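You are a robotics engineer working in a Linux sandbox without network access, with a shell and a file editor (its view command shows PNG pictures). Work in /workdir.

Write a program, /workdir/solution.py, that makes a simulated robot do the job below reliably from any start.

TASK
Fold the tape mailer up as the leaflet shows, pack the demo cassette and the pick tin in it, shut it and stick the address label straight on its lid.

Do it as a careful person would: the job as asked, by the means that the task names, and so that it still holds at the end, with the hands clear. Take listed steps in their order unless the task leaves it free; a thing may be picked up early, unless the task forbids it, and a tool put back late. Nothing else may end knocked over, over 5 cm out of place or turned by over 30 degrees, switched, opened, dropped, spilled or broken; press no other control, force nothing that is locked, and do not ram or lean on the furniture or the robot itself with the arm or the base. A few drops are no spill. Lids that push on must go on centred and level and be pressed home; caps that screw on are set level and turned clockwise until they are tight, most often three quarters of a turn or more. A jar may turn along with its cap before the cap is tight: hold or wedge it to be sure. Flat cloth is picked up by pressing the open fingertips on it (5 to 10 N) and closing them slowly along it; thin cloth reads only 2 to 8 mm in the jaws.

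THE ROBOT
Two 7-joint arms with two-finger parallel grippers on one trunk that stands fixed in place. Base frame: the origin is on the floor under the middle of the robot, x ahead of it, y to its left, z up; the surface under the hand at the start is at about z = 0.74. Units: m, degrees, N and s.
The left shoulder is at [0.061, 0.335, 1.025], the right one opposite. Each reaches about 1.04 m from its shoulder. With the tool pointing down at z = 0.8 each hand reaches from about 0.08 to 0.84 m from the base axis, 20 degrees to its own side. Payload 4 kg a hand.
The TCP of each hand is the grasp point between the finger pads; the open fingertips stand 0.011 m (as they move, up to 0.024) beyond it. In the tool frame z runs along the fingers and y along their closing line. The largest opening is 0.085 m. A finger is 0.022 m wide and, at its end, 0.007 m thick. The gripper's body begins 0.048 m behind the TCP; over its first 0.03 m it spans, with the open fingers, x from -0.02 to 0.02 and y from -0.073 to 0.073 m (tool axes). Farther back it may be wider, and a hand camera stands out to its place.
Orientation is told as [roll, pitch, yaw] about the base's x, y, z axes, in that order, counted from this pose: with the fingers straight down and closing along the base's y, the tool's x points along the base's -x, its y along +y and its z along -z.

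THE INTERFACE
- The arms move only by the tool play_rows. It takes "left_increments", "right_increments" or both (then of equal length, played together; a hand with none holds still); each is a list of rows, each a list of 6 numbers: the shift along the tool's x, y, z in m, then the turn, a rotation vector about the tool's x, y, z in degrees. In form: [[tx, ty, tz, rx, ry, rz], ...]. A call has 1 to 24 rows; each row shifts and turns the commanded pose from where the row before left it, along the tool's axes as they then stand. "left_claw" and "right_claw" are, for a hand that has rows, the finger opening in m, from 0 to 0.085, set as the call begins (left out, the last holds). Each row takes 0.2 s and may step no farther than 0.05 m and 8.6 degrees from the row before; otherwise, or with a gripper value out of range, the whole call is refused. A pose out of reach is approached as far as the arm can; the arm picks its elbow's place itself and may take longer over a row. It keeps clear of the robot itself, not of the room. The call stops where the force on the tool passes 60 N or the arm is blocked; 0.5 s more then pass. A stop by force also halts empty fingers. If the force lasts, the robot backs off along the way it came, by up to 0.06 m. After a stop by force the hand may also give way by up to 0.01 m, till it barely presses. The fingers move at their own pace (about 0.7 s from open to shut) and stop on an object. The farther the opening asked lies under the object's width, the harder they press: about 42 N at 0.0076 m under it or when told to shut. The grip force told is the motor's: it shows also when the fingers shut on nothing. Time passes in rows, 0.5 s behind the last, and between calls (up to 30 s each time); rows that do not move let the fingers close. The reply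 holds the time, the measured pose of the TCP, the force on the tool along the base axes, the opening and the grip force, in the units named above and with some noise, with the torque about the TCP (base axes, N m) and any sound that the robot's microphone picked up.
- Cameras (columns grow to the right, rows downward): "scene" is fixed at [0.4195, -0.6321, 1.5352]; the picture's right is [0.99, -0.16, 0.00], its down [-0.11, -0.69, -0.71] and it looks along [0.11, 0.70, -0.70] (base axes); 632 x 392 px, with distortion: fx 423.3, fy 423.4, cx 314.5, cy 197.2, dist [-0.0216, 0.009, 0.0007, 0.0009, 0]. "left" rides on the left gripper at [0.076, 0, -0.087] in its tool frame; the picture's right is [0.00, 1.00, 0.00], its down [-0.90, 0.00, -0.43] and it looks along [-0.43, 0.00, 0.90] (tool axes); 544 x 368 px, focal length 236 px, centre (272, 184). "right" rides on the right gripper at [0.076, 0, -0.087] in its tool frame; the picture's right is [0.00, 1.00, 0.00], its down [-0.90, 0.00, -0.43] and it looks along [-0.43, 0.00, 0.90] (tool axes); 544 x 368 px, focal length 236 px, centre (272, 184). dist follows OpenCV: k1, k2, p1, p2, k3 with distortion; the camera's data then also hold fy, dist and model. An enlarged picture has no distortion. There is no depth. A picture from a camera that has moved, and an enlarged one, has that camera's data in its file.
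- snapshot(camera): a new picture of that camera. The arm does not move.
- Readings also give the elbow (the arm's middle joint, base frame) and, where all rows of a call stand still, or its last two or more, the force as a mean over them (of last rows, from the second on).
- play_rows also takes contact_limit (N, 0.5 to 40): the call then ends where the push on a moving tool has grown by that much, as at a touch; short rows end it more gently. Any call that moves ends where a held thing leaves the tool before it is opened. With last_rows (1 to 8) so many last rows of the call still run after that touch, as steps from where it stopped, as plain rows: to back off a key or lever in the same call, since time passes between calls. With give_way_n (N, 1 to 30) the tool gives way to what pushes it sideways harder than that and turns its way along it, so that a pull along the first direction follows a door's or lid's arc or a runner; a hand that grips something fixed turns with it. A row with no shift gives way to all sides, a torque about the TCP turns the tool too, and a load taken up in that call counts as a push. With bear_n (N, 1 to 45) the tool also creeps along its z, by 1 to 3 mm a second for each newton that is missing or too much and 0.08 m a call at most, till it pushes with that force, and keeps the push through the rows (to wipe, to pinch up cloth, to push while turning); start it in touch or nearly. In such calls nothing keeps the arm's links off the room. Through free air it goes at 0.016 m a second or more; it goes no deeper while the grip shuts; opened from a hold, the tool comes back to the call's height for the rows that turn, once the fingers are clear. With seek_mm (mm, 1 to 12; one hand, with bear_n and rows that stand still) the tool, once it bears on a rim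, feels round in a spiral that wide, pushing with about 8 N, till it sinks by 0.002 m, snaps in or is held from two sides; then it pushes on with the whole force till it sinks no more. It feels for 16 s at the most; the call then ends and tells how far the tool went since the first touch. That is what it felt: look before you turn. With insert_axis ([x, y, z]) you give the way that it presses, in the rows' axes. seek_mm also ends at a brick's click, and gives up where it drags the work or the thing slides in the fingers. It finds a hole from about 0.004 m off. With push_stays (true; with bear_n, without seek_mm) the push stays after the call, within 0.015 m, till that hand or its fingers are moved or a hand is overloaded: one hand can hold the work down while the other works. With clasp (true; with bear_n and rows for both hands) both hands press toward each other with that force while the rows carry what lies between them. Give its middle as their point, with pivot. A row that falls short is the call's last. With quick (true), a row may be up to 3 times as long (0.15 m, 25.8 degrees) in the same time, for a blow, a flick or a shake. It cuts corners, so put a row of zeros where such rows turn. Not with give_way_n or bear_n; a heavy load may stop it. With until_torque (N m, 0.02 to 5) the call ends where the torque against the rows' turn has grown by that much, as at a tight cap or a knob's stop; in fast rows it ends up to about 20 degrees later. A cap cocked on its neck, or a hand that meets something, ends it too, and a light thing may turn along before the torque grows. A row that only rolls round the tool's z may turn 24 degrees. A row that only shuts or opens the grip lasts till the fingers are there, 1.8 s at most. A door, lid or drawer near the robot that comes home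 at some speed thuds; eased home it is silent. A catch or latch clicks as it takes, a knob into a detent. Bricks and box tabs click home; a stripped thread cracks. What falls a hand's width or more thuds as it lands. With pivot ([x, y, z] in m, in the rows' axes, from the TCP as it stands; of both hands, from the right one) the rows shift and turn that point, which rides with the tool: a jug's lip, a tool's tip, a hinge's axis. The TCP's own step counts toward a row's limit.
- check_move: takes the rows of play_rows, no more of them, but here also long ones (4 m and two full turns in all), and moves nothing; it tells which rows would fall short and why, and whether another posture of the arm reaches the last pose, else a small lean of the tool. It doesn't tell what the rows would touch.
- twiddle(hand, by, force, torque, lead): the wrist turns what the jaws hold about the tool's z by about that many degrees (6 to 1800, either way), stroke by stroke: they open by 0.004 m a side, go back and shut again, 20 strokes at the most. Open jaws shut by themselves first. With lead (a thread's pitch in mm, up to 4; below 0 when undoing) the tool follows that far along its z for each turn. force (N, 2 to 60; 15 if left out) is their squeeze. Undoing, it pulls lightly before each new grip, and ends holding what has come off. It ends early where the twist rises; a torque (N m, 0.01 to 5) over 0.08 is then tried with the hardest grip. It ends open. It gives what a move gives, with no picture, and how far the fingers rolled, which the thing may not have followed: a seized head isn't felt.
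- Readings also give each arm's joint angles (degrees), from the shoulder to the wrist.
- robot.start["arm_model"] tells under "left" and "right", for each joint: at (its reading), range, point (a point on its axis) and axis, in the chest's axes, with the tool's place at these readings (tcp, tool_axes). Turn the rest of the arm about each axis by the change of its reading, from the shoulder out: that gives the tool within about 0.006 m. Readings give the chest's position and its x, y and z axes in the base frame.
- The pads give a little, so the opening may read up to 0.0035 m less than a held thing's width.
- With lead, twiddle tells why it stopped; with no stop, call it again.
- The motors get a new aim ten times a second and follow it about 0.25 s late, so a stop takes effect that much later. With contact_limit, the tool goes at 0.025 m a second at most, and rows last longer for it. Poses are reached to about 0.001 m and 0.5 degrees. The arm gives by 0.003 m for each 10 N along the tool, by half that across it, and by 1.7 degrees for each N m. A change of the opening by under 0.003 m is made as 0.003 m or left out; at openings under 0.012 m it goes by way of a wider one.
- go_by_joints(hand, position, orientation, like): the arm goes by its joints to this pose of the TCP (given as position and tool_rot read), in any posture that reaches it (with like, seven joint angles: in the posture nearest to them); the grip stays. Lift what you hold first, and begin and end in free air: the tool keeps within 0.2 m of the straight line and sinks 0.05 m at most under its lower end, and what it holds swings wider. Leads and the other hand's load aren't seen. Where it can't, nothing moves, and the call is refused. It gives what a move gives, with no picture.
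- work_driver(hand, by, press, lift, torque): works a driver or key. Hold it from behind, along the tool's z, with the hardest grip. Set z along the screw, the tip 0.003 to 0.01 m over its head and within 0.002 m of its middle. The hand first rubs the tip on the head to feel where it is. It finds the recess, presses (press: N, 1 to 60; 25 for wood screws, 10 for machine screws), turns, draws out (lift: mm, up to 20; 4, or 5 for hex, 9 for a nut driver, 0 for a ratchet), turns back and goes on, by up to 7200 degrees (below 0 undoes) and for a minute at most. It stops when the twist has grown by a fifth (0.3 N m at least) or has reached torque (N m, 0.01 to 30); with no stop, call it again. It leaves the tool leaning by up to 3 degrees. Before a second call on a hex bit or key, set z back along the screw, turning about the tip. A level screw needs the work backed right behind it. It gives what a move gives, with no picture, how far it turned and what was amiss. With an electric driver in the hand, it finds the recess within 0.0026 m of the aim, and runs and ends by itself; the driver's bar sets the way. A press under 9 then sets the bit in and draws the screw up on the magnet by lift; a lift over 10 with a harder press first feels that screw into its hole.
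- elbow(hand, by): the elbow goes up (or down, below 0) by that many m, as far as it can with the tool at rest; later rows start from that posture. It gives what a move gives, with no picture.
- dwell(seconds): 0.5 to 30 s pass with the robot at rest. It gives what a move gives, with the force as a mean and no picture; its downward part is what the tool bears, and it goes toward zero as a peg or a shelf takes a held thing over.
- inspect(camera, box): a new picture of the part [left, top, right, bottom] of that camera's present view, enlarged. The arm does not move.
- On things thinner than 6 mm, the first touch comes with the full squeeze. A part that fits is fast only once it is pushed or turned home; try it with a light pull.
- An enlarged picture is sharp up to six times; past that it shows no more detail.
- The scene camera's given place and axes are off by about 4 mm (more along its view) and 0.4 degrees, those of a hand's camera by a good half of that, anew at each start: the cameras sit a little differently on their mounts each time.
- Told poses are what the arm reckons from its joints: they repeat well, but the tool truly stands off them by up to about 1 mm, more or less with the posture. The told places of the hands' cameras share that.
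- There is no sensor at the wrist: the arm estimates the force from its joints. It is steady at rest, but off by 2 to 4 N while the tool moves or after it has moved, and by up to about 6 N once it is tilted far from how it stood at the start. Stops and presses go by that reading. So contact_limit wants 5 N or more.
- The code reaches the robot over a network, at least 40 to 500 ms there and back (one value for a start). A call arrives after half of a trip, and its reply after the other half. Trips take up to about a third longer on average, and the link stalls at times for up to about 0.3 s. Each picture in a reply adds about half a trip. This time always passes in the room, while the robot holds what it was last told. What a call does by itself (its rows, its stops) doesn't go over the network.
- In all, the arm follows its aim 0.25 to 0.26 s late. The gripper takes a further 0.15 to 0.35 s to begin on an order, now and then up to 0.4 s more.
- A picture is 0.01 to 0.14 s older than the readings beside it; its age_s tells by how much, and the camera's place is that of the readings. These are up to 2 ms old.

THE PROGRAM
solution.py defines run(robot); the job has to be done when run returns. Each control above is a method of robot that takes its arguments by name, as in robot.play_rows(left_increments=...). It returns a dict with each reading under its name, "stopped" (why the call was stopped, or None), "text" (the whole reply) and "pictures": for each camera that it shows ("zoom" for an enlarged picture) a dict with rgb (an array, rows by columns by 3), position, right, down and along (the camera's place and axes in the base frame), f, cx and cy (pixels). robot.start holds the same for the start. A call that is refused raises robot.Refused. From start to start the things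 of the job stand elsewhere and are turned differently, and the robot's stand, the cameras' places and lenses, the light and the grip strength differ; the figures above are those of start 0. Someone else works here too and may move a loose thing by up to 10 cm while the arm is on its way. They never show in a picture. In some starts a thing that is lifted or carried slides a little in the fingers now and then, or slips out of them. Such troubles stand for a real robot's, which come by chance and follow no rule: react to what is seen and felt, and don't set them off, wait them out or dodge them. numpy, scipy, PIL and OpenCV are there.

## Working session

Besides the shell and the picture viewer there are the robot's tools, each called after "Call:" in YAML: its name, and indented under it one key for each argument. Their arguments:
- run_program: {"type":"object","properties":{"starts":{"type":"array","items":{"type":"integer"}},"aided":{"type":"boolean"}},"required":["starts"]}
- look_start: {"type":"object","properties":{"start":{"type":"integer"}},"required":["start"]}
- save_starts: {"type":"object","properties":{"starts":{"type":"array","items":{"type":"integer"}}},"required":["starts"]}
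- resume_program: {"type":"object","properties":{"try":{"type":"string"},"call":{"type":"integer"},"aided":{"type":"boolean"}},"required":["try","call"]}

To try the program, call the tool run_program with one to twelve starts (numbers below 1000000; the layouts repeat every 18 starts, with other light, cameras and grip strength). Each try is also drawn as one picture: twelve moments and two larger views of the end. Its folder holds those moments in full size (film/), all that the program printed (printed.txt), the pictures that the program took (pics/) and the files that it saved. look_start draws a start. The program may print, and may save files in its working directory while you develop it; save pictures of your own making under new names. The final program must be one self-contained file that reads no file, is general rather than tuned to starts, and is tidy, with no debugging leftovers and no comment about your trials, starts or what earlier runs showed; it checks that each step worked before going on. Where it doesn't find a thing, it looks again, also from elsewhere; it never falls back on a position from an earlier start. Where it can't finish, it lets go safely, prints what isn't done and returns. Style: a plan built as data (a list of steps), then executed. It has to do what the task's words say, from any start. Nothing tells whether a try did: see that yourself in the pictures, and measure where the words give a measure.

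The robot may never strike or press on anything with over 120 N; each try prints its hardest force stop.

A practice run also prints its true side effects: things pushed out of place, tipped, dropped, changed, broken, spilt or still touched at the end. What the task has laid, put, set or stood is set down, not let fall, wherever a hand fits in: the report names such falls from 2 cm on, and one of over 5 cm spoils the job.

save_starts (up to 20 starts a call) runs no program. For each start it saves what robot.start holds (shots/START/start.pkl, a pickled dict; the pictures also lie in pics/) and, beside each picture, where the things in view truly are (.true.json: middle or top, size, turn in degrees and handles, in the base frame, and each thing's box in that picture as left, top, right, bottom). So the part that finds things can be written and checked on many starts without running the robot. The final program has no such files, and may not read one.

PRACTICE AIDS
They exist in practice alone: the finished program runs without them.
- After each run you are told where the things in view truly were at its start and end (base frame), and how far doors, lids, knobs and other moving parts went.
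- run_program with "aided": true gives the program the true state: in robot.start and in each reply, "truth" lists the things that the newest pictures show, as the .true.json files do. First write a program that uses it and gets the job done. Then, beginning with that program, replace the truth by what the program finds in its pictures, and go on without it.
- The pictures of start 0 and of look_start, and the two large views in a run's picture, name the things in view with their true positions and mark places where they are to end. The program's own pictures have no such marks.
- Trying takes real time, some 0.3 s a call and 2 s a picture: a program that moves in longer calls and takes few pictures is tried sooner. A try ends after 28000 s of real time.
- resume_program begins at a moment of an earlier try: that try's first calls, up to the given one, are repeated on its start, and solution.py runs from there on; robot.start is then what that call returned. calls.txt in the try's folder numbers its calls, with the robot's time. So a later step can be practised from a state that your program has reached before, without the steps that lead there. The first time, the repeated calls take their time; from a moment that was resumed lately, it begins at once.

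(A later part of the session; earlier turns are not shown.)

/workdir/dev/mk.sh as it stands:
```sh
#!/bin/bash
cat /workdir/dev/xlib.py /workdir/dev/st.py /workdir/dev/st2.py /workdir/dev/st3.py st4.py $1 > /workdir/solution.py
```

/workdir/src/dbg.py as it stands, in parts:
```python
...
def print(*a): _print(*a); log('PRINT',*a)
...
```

Call:
run_program:
  starts: [222,212]
  aided: true

```text
start 222: the program ran to its end; ended at 138 s after 78 calls; force stops 0; side effects: none; picture: runs/108_start222/film.png
truly, at the start (base frame, m): tape mailer middle [0.624, 0.094, 0.742], turned -90.0 degrees; demo cassette middle [0.581, 0.36, 0.786], turned -95.0 degrees; tape mailer inside top [0.628, 0.094, 0.743], turned -90.0 degrees; pick tin middle [0.512, 0.366, 0.76], turned -95.0 degrees; address label middle [0.582, -0.218, 0.816], turned -81.0 degrees; order board middle [0.552, 0.363, 0.752], turned -95.0 degrees; tape mailer left front ear middle [0.549, 0.196, 0.742], turned to -0.0 degrees (shut 90.0, open 0.0); tape mailer left inner wall middle [0.625, 0.266, 0.742], turned to 0.0 degrees (shut 90.0, open 0.0); tape mailer left wall top middle [0.625, 0.236, 0.742], turned to -0.0 degrees (shut 90.0, open 0.0); tape mailer left outer wall middle [0.625, 0.205, 0.742], turned to -0.0 degrees (shut 90.0, open 0.0); tape mailer right front ear middle [0.548, -0.006, 0.742], turned to 0.0 degrees (shut 90.0, open 0.0); tape mailer front wall middle [0.547, 0.095, 0.742], turned to -0.0 degrees (shut 90.0, open 0.0); label feeder middle [0.636, -0.209, 0.777], turned -81.0 degrees; tape mailer left back ear middle [0.7, 0.195, 0.742], turned to -0.0 degrees (shut 90.0, open 0.0); tape mailer right inner wall middle [0.622, -0.078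, 0.742], turned to 0.0 degrees (shut 90.0, open 0.0); tape mailer right wall top middle [0.622, -0.048, 0.742], turned to -0.0 degrees (shut 90.0, open 0.0)
truly, at the end (base frame, m): tape mailer middle [0.711, 0.118, 0.742], turned 90.0 degrees; demo cassette middle [0.578, 0.358, 0.786], turned -97.0 degrees; tape mailer inside top [0.707, 0.118, 0.743], turned 90.0 degrees; pick tin middle [0.509, 0.366, 0.76], turned -97.0 degrees; address label middle [0.582, -0.218, 0.816], turned -81.0 degrees; tape mailer left lid wing middle [0.56, 0.026, 0.742], turned to 0.4 degrees (shut 90.0, open 0.0); tape mailer left back ear middle [0.636, 0.017, 0.742], turned to 0.5 degrees (shut 90.0, open 0.0); tape mailer lid middle [0.56, 0.118, 0.742], turned to 0.0 degrees (shut 90.0, open 0.0); tape mailer back wall middle [0.634, 0.118, 0.742], turned to -0.0 degrees (shut 90.0, open 0.0); tape mailer tuck flap middle [0.488, 0.118, 0.742], turned to 0.2 degrees (shut 90.0, open 0.0); tape mailer left outer wall middle [0.711, 0.007, 0.742], turned to 0.4 degrees (shut 90.0, open 0.0); tape mailer left wall top middle [0.711, -0.024, 0.742], turned to -0.2 degrees (shut 90.0, open 0.0); tape mailer left inner wall middle [0.711, -0.054, 0.742], turned to -0.2 degrees (shut 90.0, open 0.0); tape mailer left front ear middle [0.767, 0.018, 0.767], turned to -9.1 degrees (shut 90.0, open 0.0); label feeder middle [0.636, -0.209, 0.777], turned -81.0 degrees; tape mailer right lid wing middle [0.559, 0.21, 0.742], turned to 0.1 degrees (shut 90.0, open 0.0)
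truly, parts that move: tape mailer left front ear turns from 90 (shut) to 0 (open) degrees: -0 at the start, -24.9 to -0 on the way, -9.1 at the end; tape mailer left inner wall turns from 90 (shut) to 0 (open) degrees: 0 at the start, -0.2 to 0 on the way, -0.2 at the end; tape mailer left wall top turns from 90 (shut) to 0 (open) degrees: -0 at the start, -0.2 to -0 on the way, -0.2 at the end; tape mailer left outer wall turns from 90 (shut) to 0 (open) degrees: -0 at the start, -0 to 0.7 on the way, 0.4 at the end; tape mailer right front ear turns from 90 (shut) to 0 (open) degrees: 0 at the start, -24.9 to 0 on the way, -9.1 at the end; tape mailer front wall turns from 90 (shut) to 0 (open) degrees: -0 at the start, -0 to 145.3 on the way, 83.3 at the end; tape mailer left back ear turns from 90 (shut) to 0 (open) degrees: -0 at the start, -0 to 0.5 on the way, 0.5 at the end; tape mailer right inner wall turns from 90 (shut) to 0 (open) degrees: 0 at the start, 0 to 0 on the way, -0 at the end
lift the back wall: out of reach, approached as far as the arm can: row 6 (row 6: joint 7 at its end (1 is at the shoulder); short by 0.02 m and 7.0 degrees)
Gave up (out of reach, approached as far as the arm can: row 1 (row 1: joint 6, 7 at its end (1 is at the shoulder); short by 0.031 m and 1.0 degrees)). Not done: lift the back wall; stand the back wall up; turn the left ears in; roll the left side over its ears; turn the right ears in; roll the right side over its ears; pack the cassette; pack the pick tin; turn the left wing in; turn the right wing in; bend the tuck flap; shut the lid; stick the label on

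start 212: the program ran to its end; ended at 592 s after 347 calls; force stops 0; side effects: none; picture: runs/108_start212/film.png
truly, at the start (base frame, m): tape mailer middle [0.546, -0.026, 0.741], turned -103.0 degrees; demo cassette middle [0.598, 0.282, 0.786], turned -115.0 degrees; tape mailer inside top [0.549, -0.027, 0.743], turned -103.0 degrees; pick tin middle [0.535, 0.311, 0.76], turned -115.0 degrees; address label middle [0.517, -0.324, 0.816], turned -104.0 degrees; order board middle [0.571, 0.294, 0.751], turned -115.0 degrees; tape mailer left inner wall middle [0.584, 0.141, 0.741], turned to -0.0 degrees (shut 90.0, open 0.0); tape mailer left front ear middle [0.495, 0.089, 0.741], turned to -0.0 degrees (shut 90.0, open 0.0); tape mailer left wall top middle [0.578, 0.112, 0.741], turned to -0.0 degrees (shut 90.0, open 0.0); tape mailer right outer wall middle [0.521, -0.134, 0.741], turned to -0.0 degrees (shut 90.0, open 0.0); tape mailer right wall top middle [0.514, -0.164, 0.741], turned to -0.0 degrees (shut 90.0, open 0.0); tape mailer left outer wall middle [0.571, 0.082, 0.741], turned to -0.0 degrees (shut 90.0, open 0.0); tape mailer right inner wall middle [0.507, -0.193, 0.741], turned to -0.0 degrees (shut 90.0, open 0.0); tape mailer right back ear middle [0.596, -0.141, 0.741], turned to 0.0 degrees (shut 90.0, open 0.0); tape mailer right front ear middle [0.45, -0.108, 0.741], turned to -0.0 degrees (shut 90.0, open 0.0); tape mailer back wall middle [0.62, -0.043, 0.741], turned to -0.0 degrees (shut 90.0, open 0.0)
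truly, at the end (base frame, m): tape mailer middle [0.451, 0.036, 0.741], turned 91.0 degrees; demo cassette middle [0.598, 0.282, 0.786], turned -115.0 degrees; tape mailer inside top [0.447, 0.036, 0.743], turned 91.0 degrees; pick tin middle [0.535, 0.311, 0.76], turned -115.0 degrees; address label middle [0.517, -0.324, 0.816], turned -104.0 degrees; tape mailer left lid wing middle [0.401, -0.057, 0.844], turned to 0.1 degrees (shut 90.0, open 0.0); tape mailer tuck flap middle [0.404, 0.035, 0.914], turned to 19.9 degrees (shut 90.0, open 0.0); tape mailer lid middle [0.399, 0.035, 0.844], turned to -1.4 degrees (shut 90.0, open 0.0); tape mailer left wall top middle [0.453, -0.044, 0.797], turned to 80.8 degrees (shut 90.0, open 0.0); tape mailer left outer wall middle [0.453, -0.047, 0.769], turned to 89.5 degrees (shut 90.0, open 0.0); tape mailer left inner wall middle [0.452, -0.04, 0.771], turned to 98.4 degrees (shut 90.0, open 0.0); tape mailer back wall middle [0.401, 0.035, 0.769], turned to 89.0 degrees (shut 90.0, open 0.0); order board middle [0.571, 0.294, 0.751], turned -115.0 degrees; tape mailer right lid wing middle [0.397, 0.127, 0.844], turned to 1.2 degrees (shut 90.0, open 0.0); tape mailer front wall middle [0.5, 0.038, 0.769], turned to 89.3 degrees (shut 90.0, open 0.0); tape mailer right wall top middle [0.449, 0.117, 0.796], turned to 92.2 degrees (shut 90.0, open 0.0)
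truly, parts that move: tape mailer left inner wall turns from 90 (shut) to 0 (open) degrees: -0 at the start, -0 to 128 on the way, 98.4 at the end; tape mailer left front ear turns from 90 (shut) to 0 (open) degrees: -0 at the start, -27.9 to 158.9 on the way, 89.4 at the end; tape mailer left wall top turns from 90 (shut) to 0 (open) degrees: -0 at the start, -0 to 80.9 on the way, 80.8 at the end; tape mailer right outer wall turns from 90 (shut) to 0 (open) degrees: -0 at the start, -0.2 to 90.6 on the way, 89.5 at the end; tape mailer right wall top turns from 90 (shut) to 0 (open) degrees: -0 at the start, -0 to 95.2 on the way, 92.2 at the end; tape mailer left outer wall turns from 90 (shut) to 0 (open) degrees: -0 at the start, -0.6 to 90.5 on the way, 89.5 at the end; tape mailer right inner wall turns from 90 (shut) to 0 (open) degrees: -0 at the start, -0 to 131.3 on the way, 87 at the end; tape mailer right back ear turns from 90 (shut) to 0 (open) degrees: 0 at the start, -24.2 to 151.2 on the way, 89.4 at the end
pack the cassette: out of reach, approached as far as the arm can: row 1 (row 1: joint 6, 7 at its end (1 is at the shoulder); short by 0.033 m and 8.0 degrees)
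Gave up (out of reach, approached as far as the arm can: row 1 (row 1: joint 6, 7 at its end (1 is at the shoulder); short by 0.031 m and 1.0 degrees)). Not done: pack the cassette; pack the pick tin; turn the left wing in; turn the right wing in; bend the tuck flap; shut the lid; stick the label on
```

```bash
cd /workdir; echo 222; awk '{printf "%s %-14s", $1,substr($3,1,14); for(i=4;i<=16;i++) printf " %4d",$i; print ""}' runs/108_start222/joints.txt | awk 'NR>3' ; echo 212;  awk '{printf "%s %-14s", $1,substr($3,1,14); for(i=4;i<=16;i++) printf " %4d",$i; print ""}' runs/108_start212/joints.txt | awk '{if($2!=p || ($8<0)!=s) print; p=$2; s=($8<0)}' | head -90; grep -c . runs/108_start212/joints.txt; grep "TEXT\|STEP" runs/108_start212/log.txt | cut -c1-150 | head -24
```

```text
222
6 views_from      -23   20  -59   86   17   84   54  182  392 1423  430  200 1084
9 views_from       -5   18  -39   83   11   83  -34  182  348 1427  440  170 1084
12 views_from      -25   16  -32   90   13   53  -10  157  382 1431  590  331 1082
15 views_from      -27   45  -39   71   -2   70   -2  321  470 1324  616  260  961
18 hold_down       -27   45  -39   71   -2   70   -2  321  470 1324  616  260  961
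19 hold_down       -27   45  -39   71   -2   70   -2  321  470 1324  615  260  962
20 hold_down       -27   45  -39   71   -2   70   -2  321  470 1324  615  260  962
21 hover             0   37  -44   96   39   53   32  312  338 1362  523  119  897
24 pry               4   45  -37  101   49   41   22  354  317 1326  523  118  806
25 tip_up            6   47  -34  102   52   38   19  367  305 1312  522  118  776
26 tip_up            6   48  -33  102   53   37   19  371  302 1307  524  119  767
27 tip_up            6   49  -33  100   52   38   21  376  305 1302  532  118  767
28 tip_up            3   48  -37   96   47   44   27  369  318 1311  544  118  800
29 tip_up            4   45  -36  102   48   41   22  353  314 1327  522  119  804
30 pry               3   51  -38   90   48   46   30  383  322 1294  579  118  798
31 pry_front_wall    0   37  -44   96   39   53   31  311  338 1362  522  119  896
32 let_go            0   37  -44   96   39   53   31  311  338 1362  522  119  896
33 let_go            0   37  -44   96   39   53   31  311  338 1362  522  119  896
34 views_from      -26   45  -38   72   -2   69   -2  319  467 1327  613  255  962
37 views_from      -35   36  -43   90   -5   61    1  258  476 1366  533  255  962
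40 hold_down        -5   70  -20   54  -22   68  -68  452  371 1171  664  110  777
41 hold_down        -6   70  -22   55  -21   66  -67  453  378 1168  662  110  769
42 hold_down        -6   70  -22   55  -21   66  -67  453  379 1167  662  110  769
43 hover            -6   71  -22   55  -21   66  -67  453  379 1167  662  110  769
46 crease_front_w   -6   70  -22   55  -21   66  -67  453  379 1168  662  110  769
47 crease_front_w   -6   70  -22   55  -21   66  -67  453  379 1168  662  110  769
48 wait             -6   70  -22   55  -21   66  -67  453  379 1168  662  110  769
49 crease_front_w   -6   70  -22   55  -21   66  -67  453  379 1168  662  110  769
50 let_go           -6   70  -21   54  -21   68  -69  452  373 1172  663  109  778
51 let_go           -8   65  -21   49  -21   78  -71  437  388 1203  674  146  854
52 views_from      -26   44  -38   71   -3   70   -2  319  465 1328  613  257  963
55 views_from      -34   36  -41   90   -7   61    2  257  471 1369  534  257  962
58 slide           -34   36  -41   90   -7   62    2  258  471 1368  534  257  962
59 take             42   73   22   34    1   97 -119  361   62 1146  584   59  796
60 take             42   73   22   34    1   97 -119  361   62 1145  583   59  795
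61 slide            37   42   30  120   60  -18  -54  290  167 1337  585  197  796
62 slide            11   65   25   54  121  -68  -63  438  262 1197  753  157  795
63 slide             3   65   28   32  124  -86  -74  442  313 1201  788  216  912
64 views_from        5   56   41   45  121  -98 -158  411  308 1255  703  282  963
67 hold_down         5   56   41   45  121  -98 -158  411  308 1255  702  282  963
68 hold_down         5   56   41   45  121  -98 -158  411  308 1255  702  282  963
69 hold_down         5   56   41   45  121  -98 -158  411  308 1255  702  282  963
70 hover            46   69  103   94   93 -106 -175  342   55 1173  591  211  932
71 let_go           46   68  102   94   93 -106 -175  344   57 1174  591  211  932
72 let_go           43   68  112   90   94 -117 -175  356   74 1179  579  228  994
73 let_go           43   68  112   90   94 -117 -175  356   74 1179  580  228  994
74 let_go           43   68  112   90   94 -117 -175  356   74 1179  580  228  993
75 let_go           43   68  112   90   94 -117 -175  356   74 1179  580  228  993
76 let_go           42   61  112   87   99 -118 -176  344   91 1224  569  243 1040
77 let_go           42   60  112   86  100 -118 -175  341   93 1229  568  246 1048
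78 let_go           42   60  112   86  100 -118 -175  341   93 1229  568  245 1048
212
1 views_from      -28   11  -53   92    9   82  146  124  372 1439  400  230 1084
16 hold_down       -12   32  -27   90  -16   55   -2  275  381 1383  536  136  960
19 hover            19   33  -33   98   32   48   36  278  260 1378  453   21  894
22 pry              23   42  -27  104   41   36   27  316  226 1342  452   22  804
23 tip_up           25   44  -24  105   44   32   24  326  210 1328  452   21  774
28 pry              21   47  -28   92   39   42   34  349  225 1312  508    8  797
29 pry_front_wall   19   34  -34   98   32   49   36  280  261 1377  452   21  894
30 let_go           19   34  -34   98   32   49   36  280  261 1377  453   21  894
32 views_from      -12   32  -28   90  -16   56   -3  276  383 1382  536  136  961
38 hold_down       -16   24  -31  105  -20   50    0  218  381 1412  456  136  961
41 hover            18   34  -36   98   33   49   36  286  265 1374  454   19  894
44 crease_front_w   32   40  -17  114   54   23   10  291  190 1347  428   26  776
46 wait             21   50  -28   90   42   41   34  360  222 1300  535    0  790
47 crease_front_w   20   33  -32  100   38   44   32  275  259 1379  469   16  892
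48 let_go           20   33  -32  100   37   44   32  275  259 1380  469   16  892
50 views_from      -13   33  -30   90  -14   56   -4  280  386 1379  536  135  961
56 slide           -17   24  -33  105  -19   49   -1  218  386 1411  457  135  961
57 take             62   66   30   28   -6  110 -118  245  -10 1190  452  -96  911
60 slide            33   42   10  111   72  -10  -54  301  182 1336  577   62  791
63 views_from       25   42   36   73  127  -76 -168  323  215 1333  633  122  958
66 hold_down        30   53   19  100  100  -56 -139  355  165 1275  496  -20  774
69 hover            29   54   18  102   97  -55 -134  362  169 1270  493  -19  763
72 pry              29   54   18  102   97  -55 -134  362  169 1270  493  -19  763
73 tip_up           29   54   18  102   97  -55 -134  362  169 1270  493  -19  763
78 pry              29   54   18  102   97  -55 -134  362  169 1270  494  -19  763
79 lift_back_wall   29   54   18  102   97  -55 -134  362  169 1269  494  -19  763
83 hold_down        13   63   22   77  102  -66 -140  428  252 1214  670   98  772
86 lift_back_wall   12   64   21   78  100  -65 -136  431  256 1209  667   97  762
88 let_go           13   63   22   77  102  -66 -140  427  251 1215  669   96  772
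90 views_from       26   42   38   74  126  -76 -168  318  210 1335  631  121  962
96 hold_down        14   63   24   78  101  -66 -140  426  246 1215  667   98  772
99 crease_back_wa   13   64   23   79  100  -66 -137  430  250 1209  665  100  763
101 wait             13   64   23   79  100  -66 -137  430  250 1209  666  100  763
102 crease_back_wa   13   64   23   79  100  -66 -137  430  250 1209  666  100  763
103 let_go           14   63   23   78  101  -66 -140  426  246 1215  666   98  771
105 views_from       26   42   38   75  126  -75 -168  316  210 1336  630  123  961
111 slide            34   32   39   92  128  -68 -165  254  208 1378  550  110  961
112 take             25   58   16   71  123  -44  -78  386  183 1247  703    8  793
114 slide            22   41   -3  113  105  -23  -41  319  234 1342  477   11  795
116 views_from       34   18   35  112  135  -62 -156  177  258 1423  426  136  961
119 hold_down        34   18   35  112  135  -61 -156  176  258 1423  426  136  961
124 fold_ear         17   53   20  105  101  -60 -120  384  239 1277  519   95  769
126 wait             21   49   16  115   94  -53 -115  358  219 1301  463   50  776
127 fold_ear         14   36   24  115  112  -63 -124  305  273 1362  465  139  869
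130 wait             18   52   14  120   94  -60 -106  377  236 1286  409   52  774
131 fold_ear          9   39   22  120  113  -69 -115  324  293 1350  413  144  863
132 let_go            9   39   22  119  113  -69 -115  325  293 1350  413  144  862
134 views_from       36   18   36  113  135  -61 -155  173  258 1424  425  138  962
140 hold_down        41    7   35  125  138  -53 -160  108  297 1442  345  137  961
145 square_walls     18   37   29  124  114  -66 -117  305  257 1359  380  141  852
147 pry              47   43   49  113  123  -51 -144  263  123 1330  458  171  802
148 tip_up           45   46   46  114  118  -48 -140  282  118 1313  458  171  772
153 pry              54   45   48  110  122  -51 -152  245   93 1319  458  112  796
154 roll_side        52   44   48  111  122  -51 -150  250  103 1324  458  130  800
156 bear             63   51   55  104  132  -53 -167  216   39 1285  458  119  788
157 roll_side        75   58   74   94  129  -74 -173  163  -14 1245  458   66  847
163 click_side       50   72   63   63  121 -107 -176  324   26 1146  465   47  797
172 work             50   72   63   64  122 -106 -174  325   27 1147  466   53  797
174 click_side       50   72   63   64  122 -106 -174  325   28 1149  467   56  797
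181 views_from       62   41   88  114  116  -91 -134  202   90 1340  425  138  960
187 slide            76   36   99  126  121  -87 -133  131   90 1363  345  137  961
188 seat_side        64   68   78   82  118  -98 -167  243  -18 1176  459   54  829
193 take             63   70   75   83  116  -94 -166  247  -22 1160  459   55  795
195 slide            59   70   76   88  118  -93 -157  272   -5 1165  469  116  796
197 views_from       52   41   86  111  119  -93 -128  241  118 1340  438  197  961
200 seat_side        53   69   74   77  122 -103 -161  303   20 1172  470  115  830
205 take             53   72   73   78  119 -101 -160  308   14 1149  470  114  794
207 raise_elbow      42   58   40   78  142  -83 -175  331   94 1244  470  115  794
208 hold_side_wall   43   59   43   78  140  -84 -174  328   86 1238  470  115  794
211 fold_ear         43   59   43   78  140  -84 -174  328   86 1238  470  115  794
213 wait             43   59   43   78  140  -84 -174  329   86 1238  471  115  794
214 fold_ear         43   59   43   78  140  -84 -174  329   86 1238  471  115  794
217 wait             43   59   43   78  140  -84 -173  329   86 1237  471  115  794
218 fold_ear         43   59   43   78  140  -84 -174  329   86 1238  471  115  795
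219 let_go           44   60   45   78  139  -85 -172  327   81 1234  470  116  794
222 views_from       39   24   56  112  130  -73 -141  201  226 1407  436  196  961
228 seat_side        48   60   56   76  134  -93 -170  311   60 1227  471  115  829
233 take             48   64   55   78  132  -90 -168  319   53 1207  471  116  794
235 raise_elbow      44   60   45   77  139  -85 -173  328   81 1233  472  115  794
236 hold_side_wall   46   61   49   77  136  -87 -172  325   71 1225  472  115  794
239 pry              45   61   49   77  136  -87 -171  325   71 1225  472  115  794
240 tip_up           46   61   49   77  136  -87 -171  325   71 1225  472  115  794
245 pry              45   61   49   77  137  -87 -172  325   71 1224  473  117  794
246 roll_side        45   61   49   77  137  -87 -171  325   72 1224  473  118  794
248 bear             45   61   49   77  136  -87 -171  326   72 1224  472  115  794
249 roll_side        46   61   49   77  136  -87 -171  325   71 1225  472  115  794
255 click_side       45   61   49   77  136  -87 -172  326   72 1224  473  116  794
257 let_go           46   61   49   78  136  -86 -172  325   71 1225  472  116  794
260 click_side       27   49   34  106  108  -81 -126  347  188 1298  441   62  847
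266 work             36   51   28  109   93  -71 -124  332  143 1285  438  -31  816
283
STEP 0 find the things on the table call 0 t=0/0
STEP 1 lift the front wall call 15 t=17/40
STEP 2 stand the front wall up call 37 t=59/140
STEP 3 lift the back wall call 55 t=94/226
   TEXT 57 left hand out of reach, approached as far as the arm can: row 11 (row 11: the arm would meet the other arm; short by 0.005 m and 2.0 degree
STEP 4 stand the back wall up call 95 t=176/432
STEP 5 turn the left ears in call 110 t=211/524
STEP 6 roll the left side over its ears call 139 t=272/664
   TEXT 169 stopped in row 4 (left hand): the held thing left the tool; the commanded pose is now the measured one
   TEXT 176 heard: click
   TEXT 180 left hand out of reach, approached as far as the arm can: row 10 (row 10: joint 6, 7 at its end (1 is at the shoulder); short by 0.013 m a
STEP 7 turn the right ears in call 186 t=354/881
   TEXT 207 left hand out of reach, approached as far as the arm can: row 1
STEP 8 roll the right side over its ears call 227 t=428/1051
   TEXT 235 left hand out of reach, approached as far as the arm can: row 1
   TEXT 263 stopped in row 4 (right hand): the held thing left the tool; the commanded pose is now the measured one
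   TEXT 268 heard: click
STEP 9 pack the cassette call 277 t=511/1228
   TEXT 282 left hand out of reach, approached as far as the arm can: row 7 (row 7: joint 6, 7 at its end (1 is at the shoulder); short by 0.006 m and
   TEXT 283 left hand out of reach, approached as far as the arm can: row 1 (row 1: joint 6, 7 at its end (1 is at the shoulder); short by 0.008 m and
   TEXT 284 left hand out of reach, approached as far as the arm can: row 1 (row 1: joint 6, 7 at its end (1 is at the shoulder); short by 0.008 m and
   TEXT 285 left hand out of reach, approached as far as the arm can: row 1 (row 1: joint 6, 7 at its end (1 is at the shoulder); short by 0.008 m and
   TEXT 286 left hand out of reach, approached as far as the arm can: row 1 (row 1: joint 6, 7 at its end (1 is at the shoulder); short by 0.008 m and
   TEXT 287 left hand out of reach, approached as far as the arm can: row 1 (row 1: joint 6, 7 at its end (1 is at the shoulder); short by 0.009 m and
```

```bash
cd /workdir
grep -H go_by_joints runs/*/joints.txt | cut -c1-200; for f in $(grep -l go_by_joints runs/*/joints.txt); do grep -B2 go_by_joints $f | head -2 | cut -c1-170; done
python3 - <<'E'
import glob,numpy as np
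for f in sorted(glob.glob('/workdir/runs/*/joints.txt')):
    rows=[l.split() for l in open(f)]
    v=[r for r in rows if r[2]=='views_from']
    if not v: continue
    A=np.array([r[3:] for r in v],float)
    s=''
    for o,h in ((0,'L'),(13,'R')):
        bad=np.flatnonzero(A[:,o+5]<25)
        if len(bad): s+=' %s j6<25 at %s: %s'%(h,v[bad[0]][0],A[bad[0],o:o+7].astype(int))+' n=%d/%d'%(len(bad),len(v))
        if np.abs(A[:,o]).max()>80: s+=' %s j1max %d'%(h,np.abs(A[:,o]).max())
    if s: print(f.split('/')[3],s)
E
```

```text
runs/094_start52/joints.txt:2 go_by_joints turn_shoulder_forward -60 43 -98 90 43 95 144 191 579 1338 441 392 1061 24 26 -16 80 7 75 139 230 -259 1403 457 -56 1013
runs/094_start53/joints.txt:2 go_by_joints turn_shoulder_forward -38 45 -95 85 45 97 128 284 518 1327 471 270 1060 8 22 -32 82 12 79 139 217 -314 1415 447 -106 1048
runs/094_start61/joints.txt:2 go_by_joints turn_shoulder_forward -54 43 -95 88 43 95 142 219 565 1336 460 366 1060 41 18 -5 82 2 80 134 164 -247 1424 376 -21 1061
runs/094_start66/joints.txt:2 go_by_joints turn_shoulder_forward -38 45 -95 85 45 97 128 282 520 1328 470 271 1061 16 22 -23 74 8 86 142 207 -293 1417 450 -94 1086
runs/102_start180/joints.txt:2 go_by_joints turn_shoulder_forward -58 44 -100 91 44 96 140 204 582 1330 438 377 1060 7 36 -35 70 20 80 140 301 -305 1369 534 -100 1009
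runs/108_start222/joints.txt:2 go_by_joints turn_shoulder_forward -46 38 -84 84 38 91 144 232 521 1358 483 332 1060 14 21 -23 80 8 81 143 204 -300 1419 447 -106 1060
1 play_rows turn_shoulder_forward 116 -43 78 93 42 95 144 191 581 1336 441 392 1061 24 26 -16 80 7 75 139 230 -259 1403 457 -56 1013
2 go_by_joints turn_shoulder_forward -60 43 -98 90 43 95 144 191 579 1338 441 392 1061 24 26 -16 80 7 75 139 230 -259 1403 457 -56 1013
1 play_rows turn_shoulder_forward 138 -45 81 88 45 98 127 286 520 1325 471 270 1060 8 22 -32 82 12 79 139 217 -314 1415 447 -106 1048
2 go_by_joints turn_shoulder_forward -38 45 -95 85 45 97 128 284 518 1327 471 270 1060 8 22 -32 82 12 79 139 217 -314 1415 447 -106 1048
1 play_rows turn_shoulder_forward 122 -44 81 91 44 96 141 222 568 1332 460 366 1060 41 18 -5 82 2 80 134 164 -248 1424 376 -21 1061
2 go_by_joints turn_shoulder_forward -54 43 -95 88 43 95 142 219 565 1336 460 366 1060 41 18 -5 82 2 80 134 164 -247 1424 376 -21 1061
1 play_rows turn_shoulder_forward 138 -46 81 88 45 98 127 286 522 1324 470 271 1061 16 22 -23 74 8 86 142 208 -293 1417 450 -94 1086
2 go_by_joints turn_shoulder_forward -38 45 -95 85 45 97 128 282 520 1328 470 271 1061 16 22 -23 74 8 86 142 207 -293 1417 450 -94 1086
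1 play_rows turn_shoulder_forward 118 -45 76 94 44 97 139 206 585 1326 438 377 1060 7 36 -35 70 20 80 140 301 -305 1369 534 -100 1009
2 go_by_joints turn_shoulder_forward -58 44 -100 91 44 96 140 204 582 1330 438 377 1060 7 36 -35 70 20 80 140 301 -305 1369 534 -100 1009
1 play_rows turn_shoulder_forward 129 -38 92 87 38 91 144 230 521 1359 482 332 1060 14 21 -23 80 8 81 143 204 -300 1419 447 -106 1060
2 go_by_joints turn_shoulder_forward -46 38 -84 84 38 91 144 232 521 1358 483 332 1060 14 21 -23 80 8 81 143 204 -300 1419 447 -106 1060
093_start52  L j1max 161
093_start53  L j1max 161
093_start61  L j1max 161
094_start55  L j6<25 at 13: [ 18  13 -11 118 -16  24 -57] n=7/45
094_start58  R j1max 81
097_start63  L j1max 82
097_start64  R j6<25 at 464: [ -34   58  -83   88 -142  -65  136] n=1/45
097_start72  L j6<25 at 61: [  32   47   56   75  115  -86 -160] n=33/42
097_start77  R j6<25 at 455: [ -20   60  -85   87 -140  -67  136] n=1/44
097_start78  R j6<25 at 295: [ -1  16 -49 119   4  24 -71] n=1/46
102_start154  L j1max 83 R j6<25 at 451: [-44 126 -82 127   0 -26  37] n=1/44
102_start162  L j6<25 at 61: [  32   47   56   75  115  -86 -160] n=34/43
102_start180  L j6<25 at 63: [  13   39   16   74  139  -69 -173] n=33/42
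102_start182  L j1max 83
108_start212  L j6<25 at 63: [  25   42   36   73  127  -76 -168] n=17/26
108_start222  L j6<25 at 64: [   5   56   41   45  121  -98 -158] n=1/10
```

```bash
cd /workdir/src; ls; cat mk.sh; cat p3_arms.py
```

```text
REF
all.py
data.py
dbg.py
dryshow.py
e_survey.py
ed.py
mk.sh
p1_base.py
p2_vision.py
p3_arms.py
p4_room.py
p5_motions.py
p6_job.py
sim.py
t1.py
t10.py
t11.py
t12.py
t13.py
t14.py
t15.py
t16.py
t17.py
t18.py
t19.py
t2.py
t20.py
t21.py
t22.py
t23.py
t24.py
t25.py
t26.py
t27.py
t28.py
t29.py
t3.py
t30.py
t31.py
t32.py
t33.py
t34.py
t4.py
t5.py
t6.py
t7.py
t8.py
t9.py
x0.py
x1.py
x2.py
x3.py
x4.py
x5.py
x6.py
#!/bin/bash
# mk.sh [final | "PYTHON SETTINGS"]
cd /workdir/src
cat p1_base.py p2_vision.py p3_arms.py p4_room.py p5_motions.py p6_job.py > all.py
if [ "$1" = final ]; then cp all.py ../solution.py; else (cat all.py; echo; echo "RESUME=None; UPTO=99; EXTRA=None"; echo "$1"; cat dbg.py) > ../solution.py; fi
python3 -m pyflakes all.py 2>/dev/null
python3 -c "exec(open('/workdir/solution.py').read().replace('open(\'log.txt\'','open(\'/tmp/log.txt\'').replace('open(\'joints.txt','open(\'/tmp/joints.txt'))"
# ----------------------------------------------------------------------------------------- arms

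def swing(a, b):
    return Rotation.from_matrix(a.axes.T @ b.axes).as_rotvec()


def between(a, b, count):
    shares = np.arange(1, count + 1)[:, None] / count
    turns = Rotation.from_rotvec(shares * swing(a, b)).as_matrix()
    return [Pose(at, a.axes @ part) for at, part in zip(a.at + shares * (b.at - a.at), turns)]


def within_reach(hand, pose):
    """The pose, shifted level toward the shoulder or away from it if the arm cannot reach it."""
    arm = pose.backed(WRIST).at - SHOULDER[hand]
    outward = np.hypot(*arm[:2])
    limits = np.sqrt(np.maximum(np.square(REACH) - arm[2] ** 2, 0))
    return pose.shifted(arm * (1, 1, 0) * (np.clip(outward, *limits) / outward - 1))


class Hands:
    """Both hands, moved along poses that are given in `frame`."""

    def __init__(self, frame, aim):
        self.frame, self.aim = frame, dict(aim)
        self.gap = dict.fromkeys(SIDE, 0)
        self.pressing, self.gripping, self.clicked = {}, set(), False

    def rows(self, paths, step, degrees):
        """The paths cut into rows; the hands reach their poses together, and a shorter path waits at its end."""
        rows = {hand: [self.aim[hand]] for hand in paths}
        for k in range(max(map(len, paths.values()))):
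            legs = {hand: (rows[hand][-1], path[min(k, len(path) - 1)]) for hand, path in paths.items()}
            needed = max(max(np.linalg.norm(b.at - a.at) / step, np.degrees(np.linalg.norm(swing(a, b))) / degrees)
                         for a, b in legs.values())
            for hand, leg in legs.items():
                rows[hand] += between(*leg, max(1, int(np.ceil(needed - 1e-6))))
        return {hand: poses[1:] for hand, poses in rows.items()}

    def move(self, paths, gaps=None, step=30):
        gaps = gaps or {}
        self.gap.update(gaps)
        self.gripping -= set(gaps)
        for hand in paths:
            self.pressing.pop(hand, None)
        self.follow({hand: [self.frame.pose(pose) for pose in path] for hand, path in paths.items()}, gaps, step)

    def go(self, hand, *path, gap=None, step=30):
        self.move({hand: path}, None if gap is None else {hand: gap}, step)

    def here(self, hand):
        return self.frame.local(self.aim[hand])

    def jaws(self, hand, gap):
        self.go(hand, self.here(hand), gap=gap)

    def pinch(self, hand, thinnest, thickest):
        self.jaws(hand, 0)
        self.gripping.add(hand)
        self.expect_width(hand, thinnest, thickest)

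    def press(self, hand, pose, depth, creep=0.0, step=8):
        """Aim under a surface and stay there. A pressing tip creeps away from the shoulder, so aim short."""
        relaxed, target = self.aim[hand], self.frame.pose(pose)
        inward = unit((SHOULDER[hand] - target.at) * (1, 1, 0))
        pressed = target.shifted((inward * creep - Z) * depth)
        self.follow({hand: [pressed]}, {}, step)
        self.pressing[hand] = (relaxed, pressed)

    def hold(self, hand, pose, force):
        """Press with about this force, so that no push is left along the surface."""
        free = self.force(hand)
        self.press(hand, pose, force / 1.4, creep=0.4)
        relaxed, pressed = self.pressing[hand]
        excess = self.force(hand) - free - Z * force
        inward = unit((SHOULDER[hand] - pressed.at) * (1, 1, 0))
        pressed = pressed.shifted(np.clip(0.6 * excess - 0.24 * excess[2] * inward, -7, 7))
        self.follow({hand: [pressed]}, {}, 8)
        self.pressing[hand] = (relaxed, pressed)

    def bear(self, hand, pose, depth):
        """Aim under a pose, and tell how far the hand sinks below it."""
        self.go(hand, *[pose.shifted(Z * -depth)] * 2, step=10)
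        return depth - self.give(hand)[2]

    def relax(self, hand):
        if hand in self.pressing:
            self.follow({hand: [self.pressing.pop(hand)[0]]}, {}, 12)

    def let_go(self, hand, back=60):
        """Take the load off, open if the jaws hold something, and back away along the fingers."""
        self.relax(hand)
        if hand in self.gripping or self.gap[hand]:
            self.jaws(hand, min(85, round(self.width(hand)) + 22))
        self.go(hand, self.here(hand).backed(back), self.here(hand).backed(back, 30), step=40)


class Arms(Hands):
    """The real hands."""

    def __init__(self, robot):
        self.robot, self.reading = robot, robot.start
        super().__init__(BASE, {hand: self.measured(hand) for hand in SIDE})

    def measured(self, hand):
        axes = Rotation.from_euler('xyz', self.reading[f'{hand}_tool_rot'], degrees=True).as_matrix() * (-1, 1, -1)
        return Pose(np.array(self.reading[f'{hand}_position']) * 1000, axes)

    def width(self, hand):
        return self.reading[f'{hand}_finger_gap'] * 1000

    def force(self, hand):
        return np.array(self.reading[f'{hand}_force'])

    def give(self, hand):
        """How far the hand is held off its aim."""
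        return (self.measured(hand).at - self.aim[hand].at) @ self.frame.axes

    def is_loaded(self, hand):
        return np.linalg.norm(self.give(hand)) > 2.1

    def expect_width(self, hand, thinnest, thickest):
        if not thinnest <= self.width(hand) <= thickest:
            raise Failed(f'the {hand} jaws read {self.width(hand):.1f} mm')

    def take_stock(self, hands=SIDE):
        self.aim.update({hand: self.measured(hand) for hand in hands})

    def note(self, reply):
        self.reading = reply
        self.clicked |= 'click' in reply['text']
        return reply

    def wait(self, seconds):
        self.note(self.robot.dwell(seconds=seconds))

    def raise_elbow(self, hand):
        """An elbow that hangs inward is in the other arm's way."""
        ahead, elbow = self.aim[hand].backed(WRIST).at - SHOULDER[hand], np.array(self.reading[f'{hand}_elbow']) * 1000
        if (elbow - SHOULDER[hand]) @ unit(np.cross(ahead, Z)) * SIDE[hand] > 30:
            self.note(self.robot.elbow(hand=hand, by=0.15))

    def turn_shoulder_forward(self, hand):
        """An arm can stand the same way with its first joint turned half round, where it soon meets its stop."""
        if abs(self.reading[f'{hand}_joint angles'][0]) > 100:
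            self.follow({hand: [self.aim[hand].shifted(Z * (TABLE_HEIGHT + 320 - self.aim[hand].at[2]))]}, {}, 45)
            first, second, third, *rest = self.reading[f'{hand}_joint angles']
            with contextlib.suppress(self.robot.Refused):
                self.note(self.robot.go_by_joints(hand=hand, position=list(self.reading[f'{hand}_position']),
                                                  orientation=list(self.reading[f'{hand}_tool_rot']),
                                                  like=[wrap(first + 180), -second, wrap(third + 180), *rest]))
                self.take_stock()

    def follow(self, paths, gaps, step):
        rows = self.rows({hand: [within_reach(hand, pose) for pose in path] for hand, path in paths.items()}, step, 8.4)
        for first in range(0, len(next(iter(rows.values()))), 24):
            order = {f'{hand}_claw': gap / 1000 for hand, gap in gaps.items()}
            for hand, poses in rows.items():
                poses = [self.aim[hand]] + poses[first:first + 24]
                order[f'{hand}_increments'] = [[*((b.at - a.at) @ a.axes / 1000).tolist(), *np.degrees(swing(a, b)).tolist()]
                                               for a, b in zip(poses, poses[1:])]
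                self.aim[hand] = poses[-1]
            reply = self.note(self.robot.play_rows(**order))
            stopped = reply['stopped'] or ''.join(re.findall('out of reach.*', reply['text'])[:1])
            if stopped:
                played = first + self.recover(stopped)
                rest = {hand: poses[played:] for hand, poses in rows.items() if poses[played:]}
                return self.follow(rest, gaps, min(1.3 * step, 48)) if rest else None

    def recover(self, stopped):
        """Take up the hold again after a harmless stop, and tell how many rows are behind."""
        self.take_stock()
        short = re.search(r'short by ([\d.]+) m and ([\d.]+) degrees', stopped)
        if 'held thing' not in stopped and not (short and float(short[1]) < 0.02 and float(short[2]) < 8):
            raise Failed(stopped)
        for hand, (_, pressed) in self.pressing.items():
            if np.linalg.norm(self.force(hand)) > 12:
                self.aim[hand] = pressed
            self.follow({hand: [pressed]}, {}, 8)
        return int(re.search(r'row (\d+)', stopped)[1]) - (not short)


class Rehearsal(Hands):
    """Hands that only note where some motions take them, in the mailer's frame."""

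    def __init__(self, motions, folds, aim):
        super().__init__(BASE, aim)
        self.moments, self.poses = [], []
        for motion in filter(callable, motions):
            motion(self, folds)
        self.card = underside(mailer_rims(BASE, folds)[0], 12)
        self.swept = underside(np.vstack([hand_cloud(gap) @ pose.axes.T + pose.at for pose, gap in self.poses]))

    def width(self, hand):
        return self.gap[hand]

    def give(self, hand):
        return np.zeros(3)

    force = give

    def is_loaded(self, hand):
        return True

    def expect_width(self, hand, thinnest, thickest):
        self.gap[hand] = round((thinnest + thickest) / 2)

    def wait(self, seconds):
        pass

    raise_elbow = wait

    def press(self, hand, pose, *_, **__):
        super().press(hand, pose, 0)

    hold = press

    def bear(self, hand, pose, depth):
        return super().bear(hand, pose, 0)

    def follow(self, paths, gaps, step):
        rows = self.rows(paths, 35, 20)
        for poses in zip(*rows.values()):
            for hand, pose in zip(rows, poses):
                self.aim[hand] = pose
                self.poses.append((pose, self.gap[hand]))
            self.moments.append({hand: (self.aim[hand], self.gap[hand]) for hand in SIDE})

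    def wrists(self, hand):
        """The wrist's places and the camera's directions."""
        poses = [moment[hand][0] for moment in self.moments]
        return np.array([pose.backed(WRIST).at for pose in poses]), np.array([pose.axes[:, 0] for pose in poses])

    def abreast(self, mailer):
        """How far the left wrist stays to the left of the right one."""
        return ((self.wrists('left')[0] - self.wrists('right')[0]) @ mailer.axes[1]).min()

    def apart(self):
        """The least distance between the hands, as far as it is small."""
        least = 60
        for (left, left_gap), (right, right_gap) in (moment.values() for moment in self.moments):
            cloud = (hand_cloud(right_gap) @ right.axes.T + right.at - left.at) @ left.axes
            least = min(least, hand_tree(left_gap).query(cloud, distance_upper_bound=least)[0].min())
        return least
```

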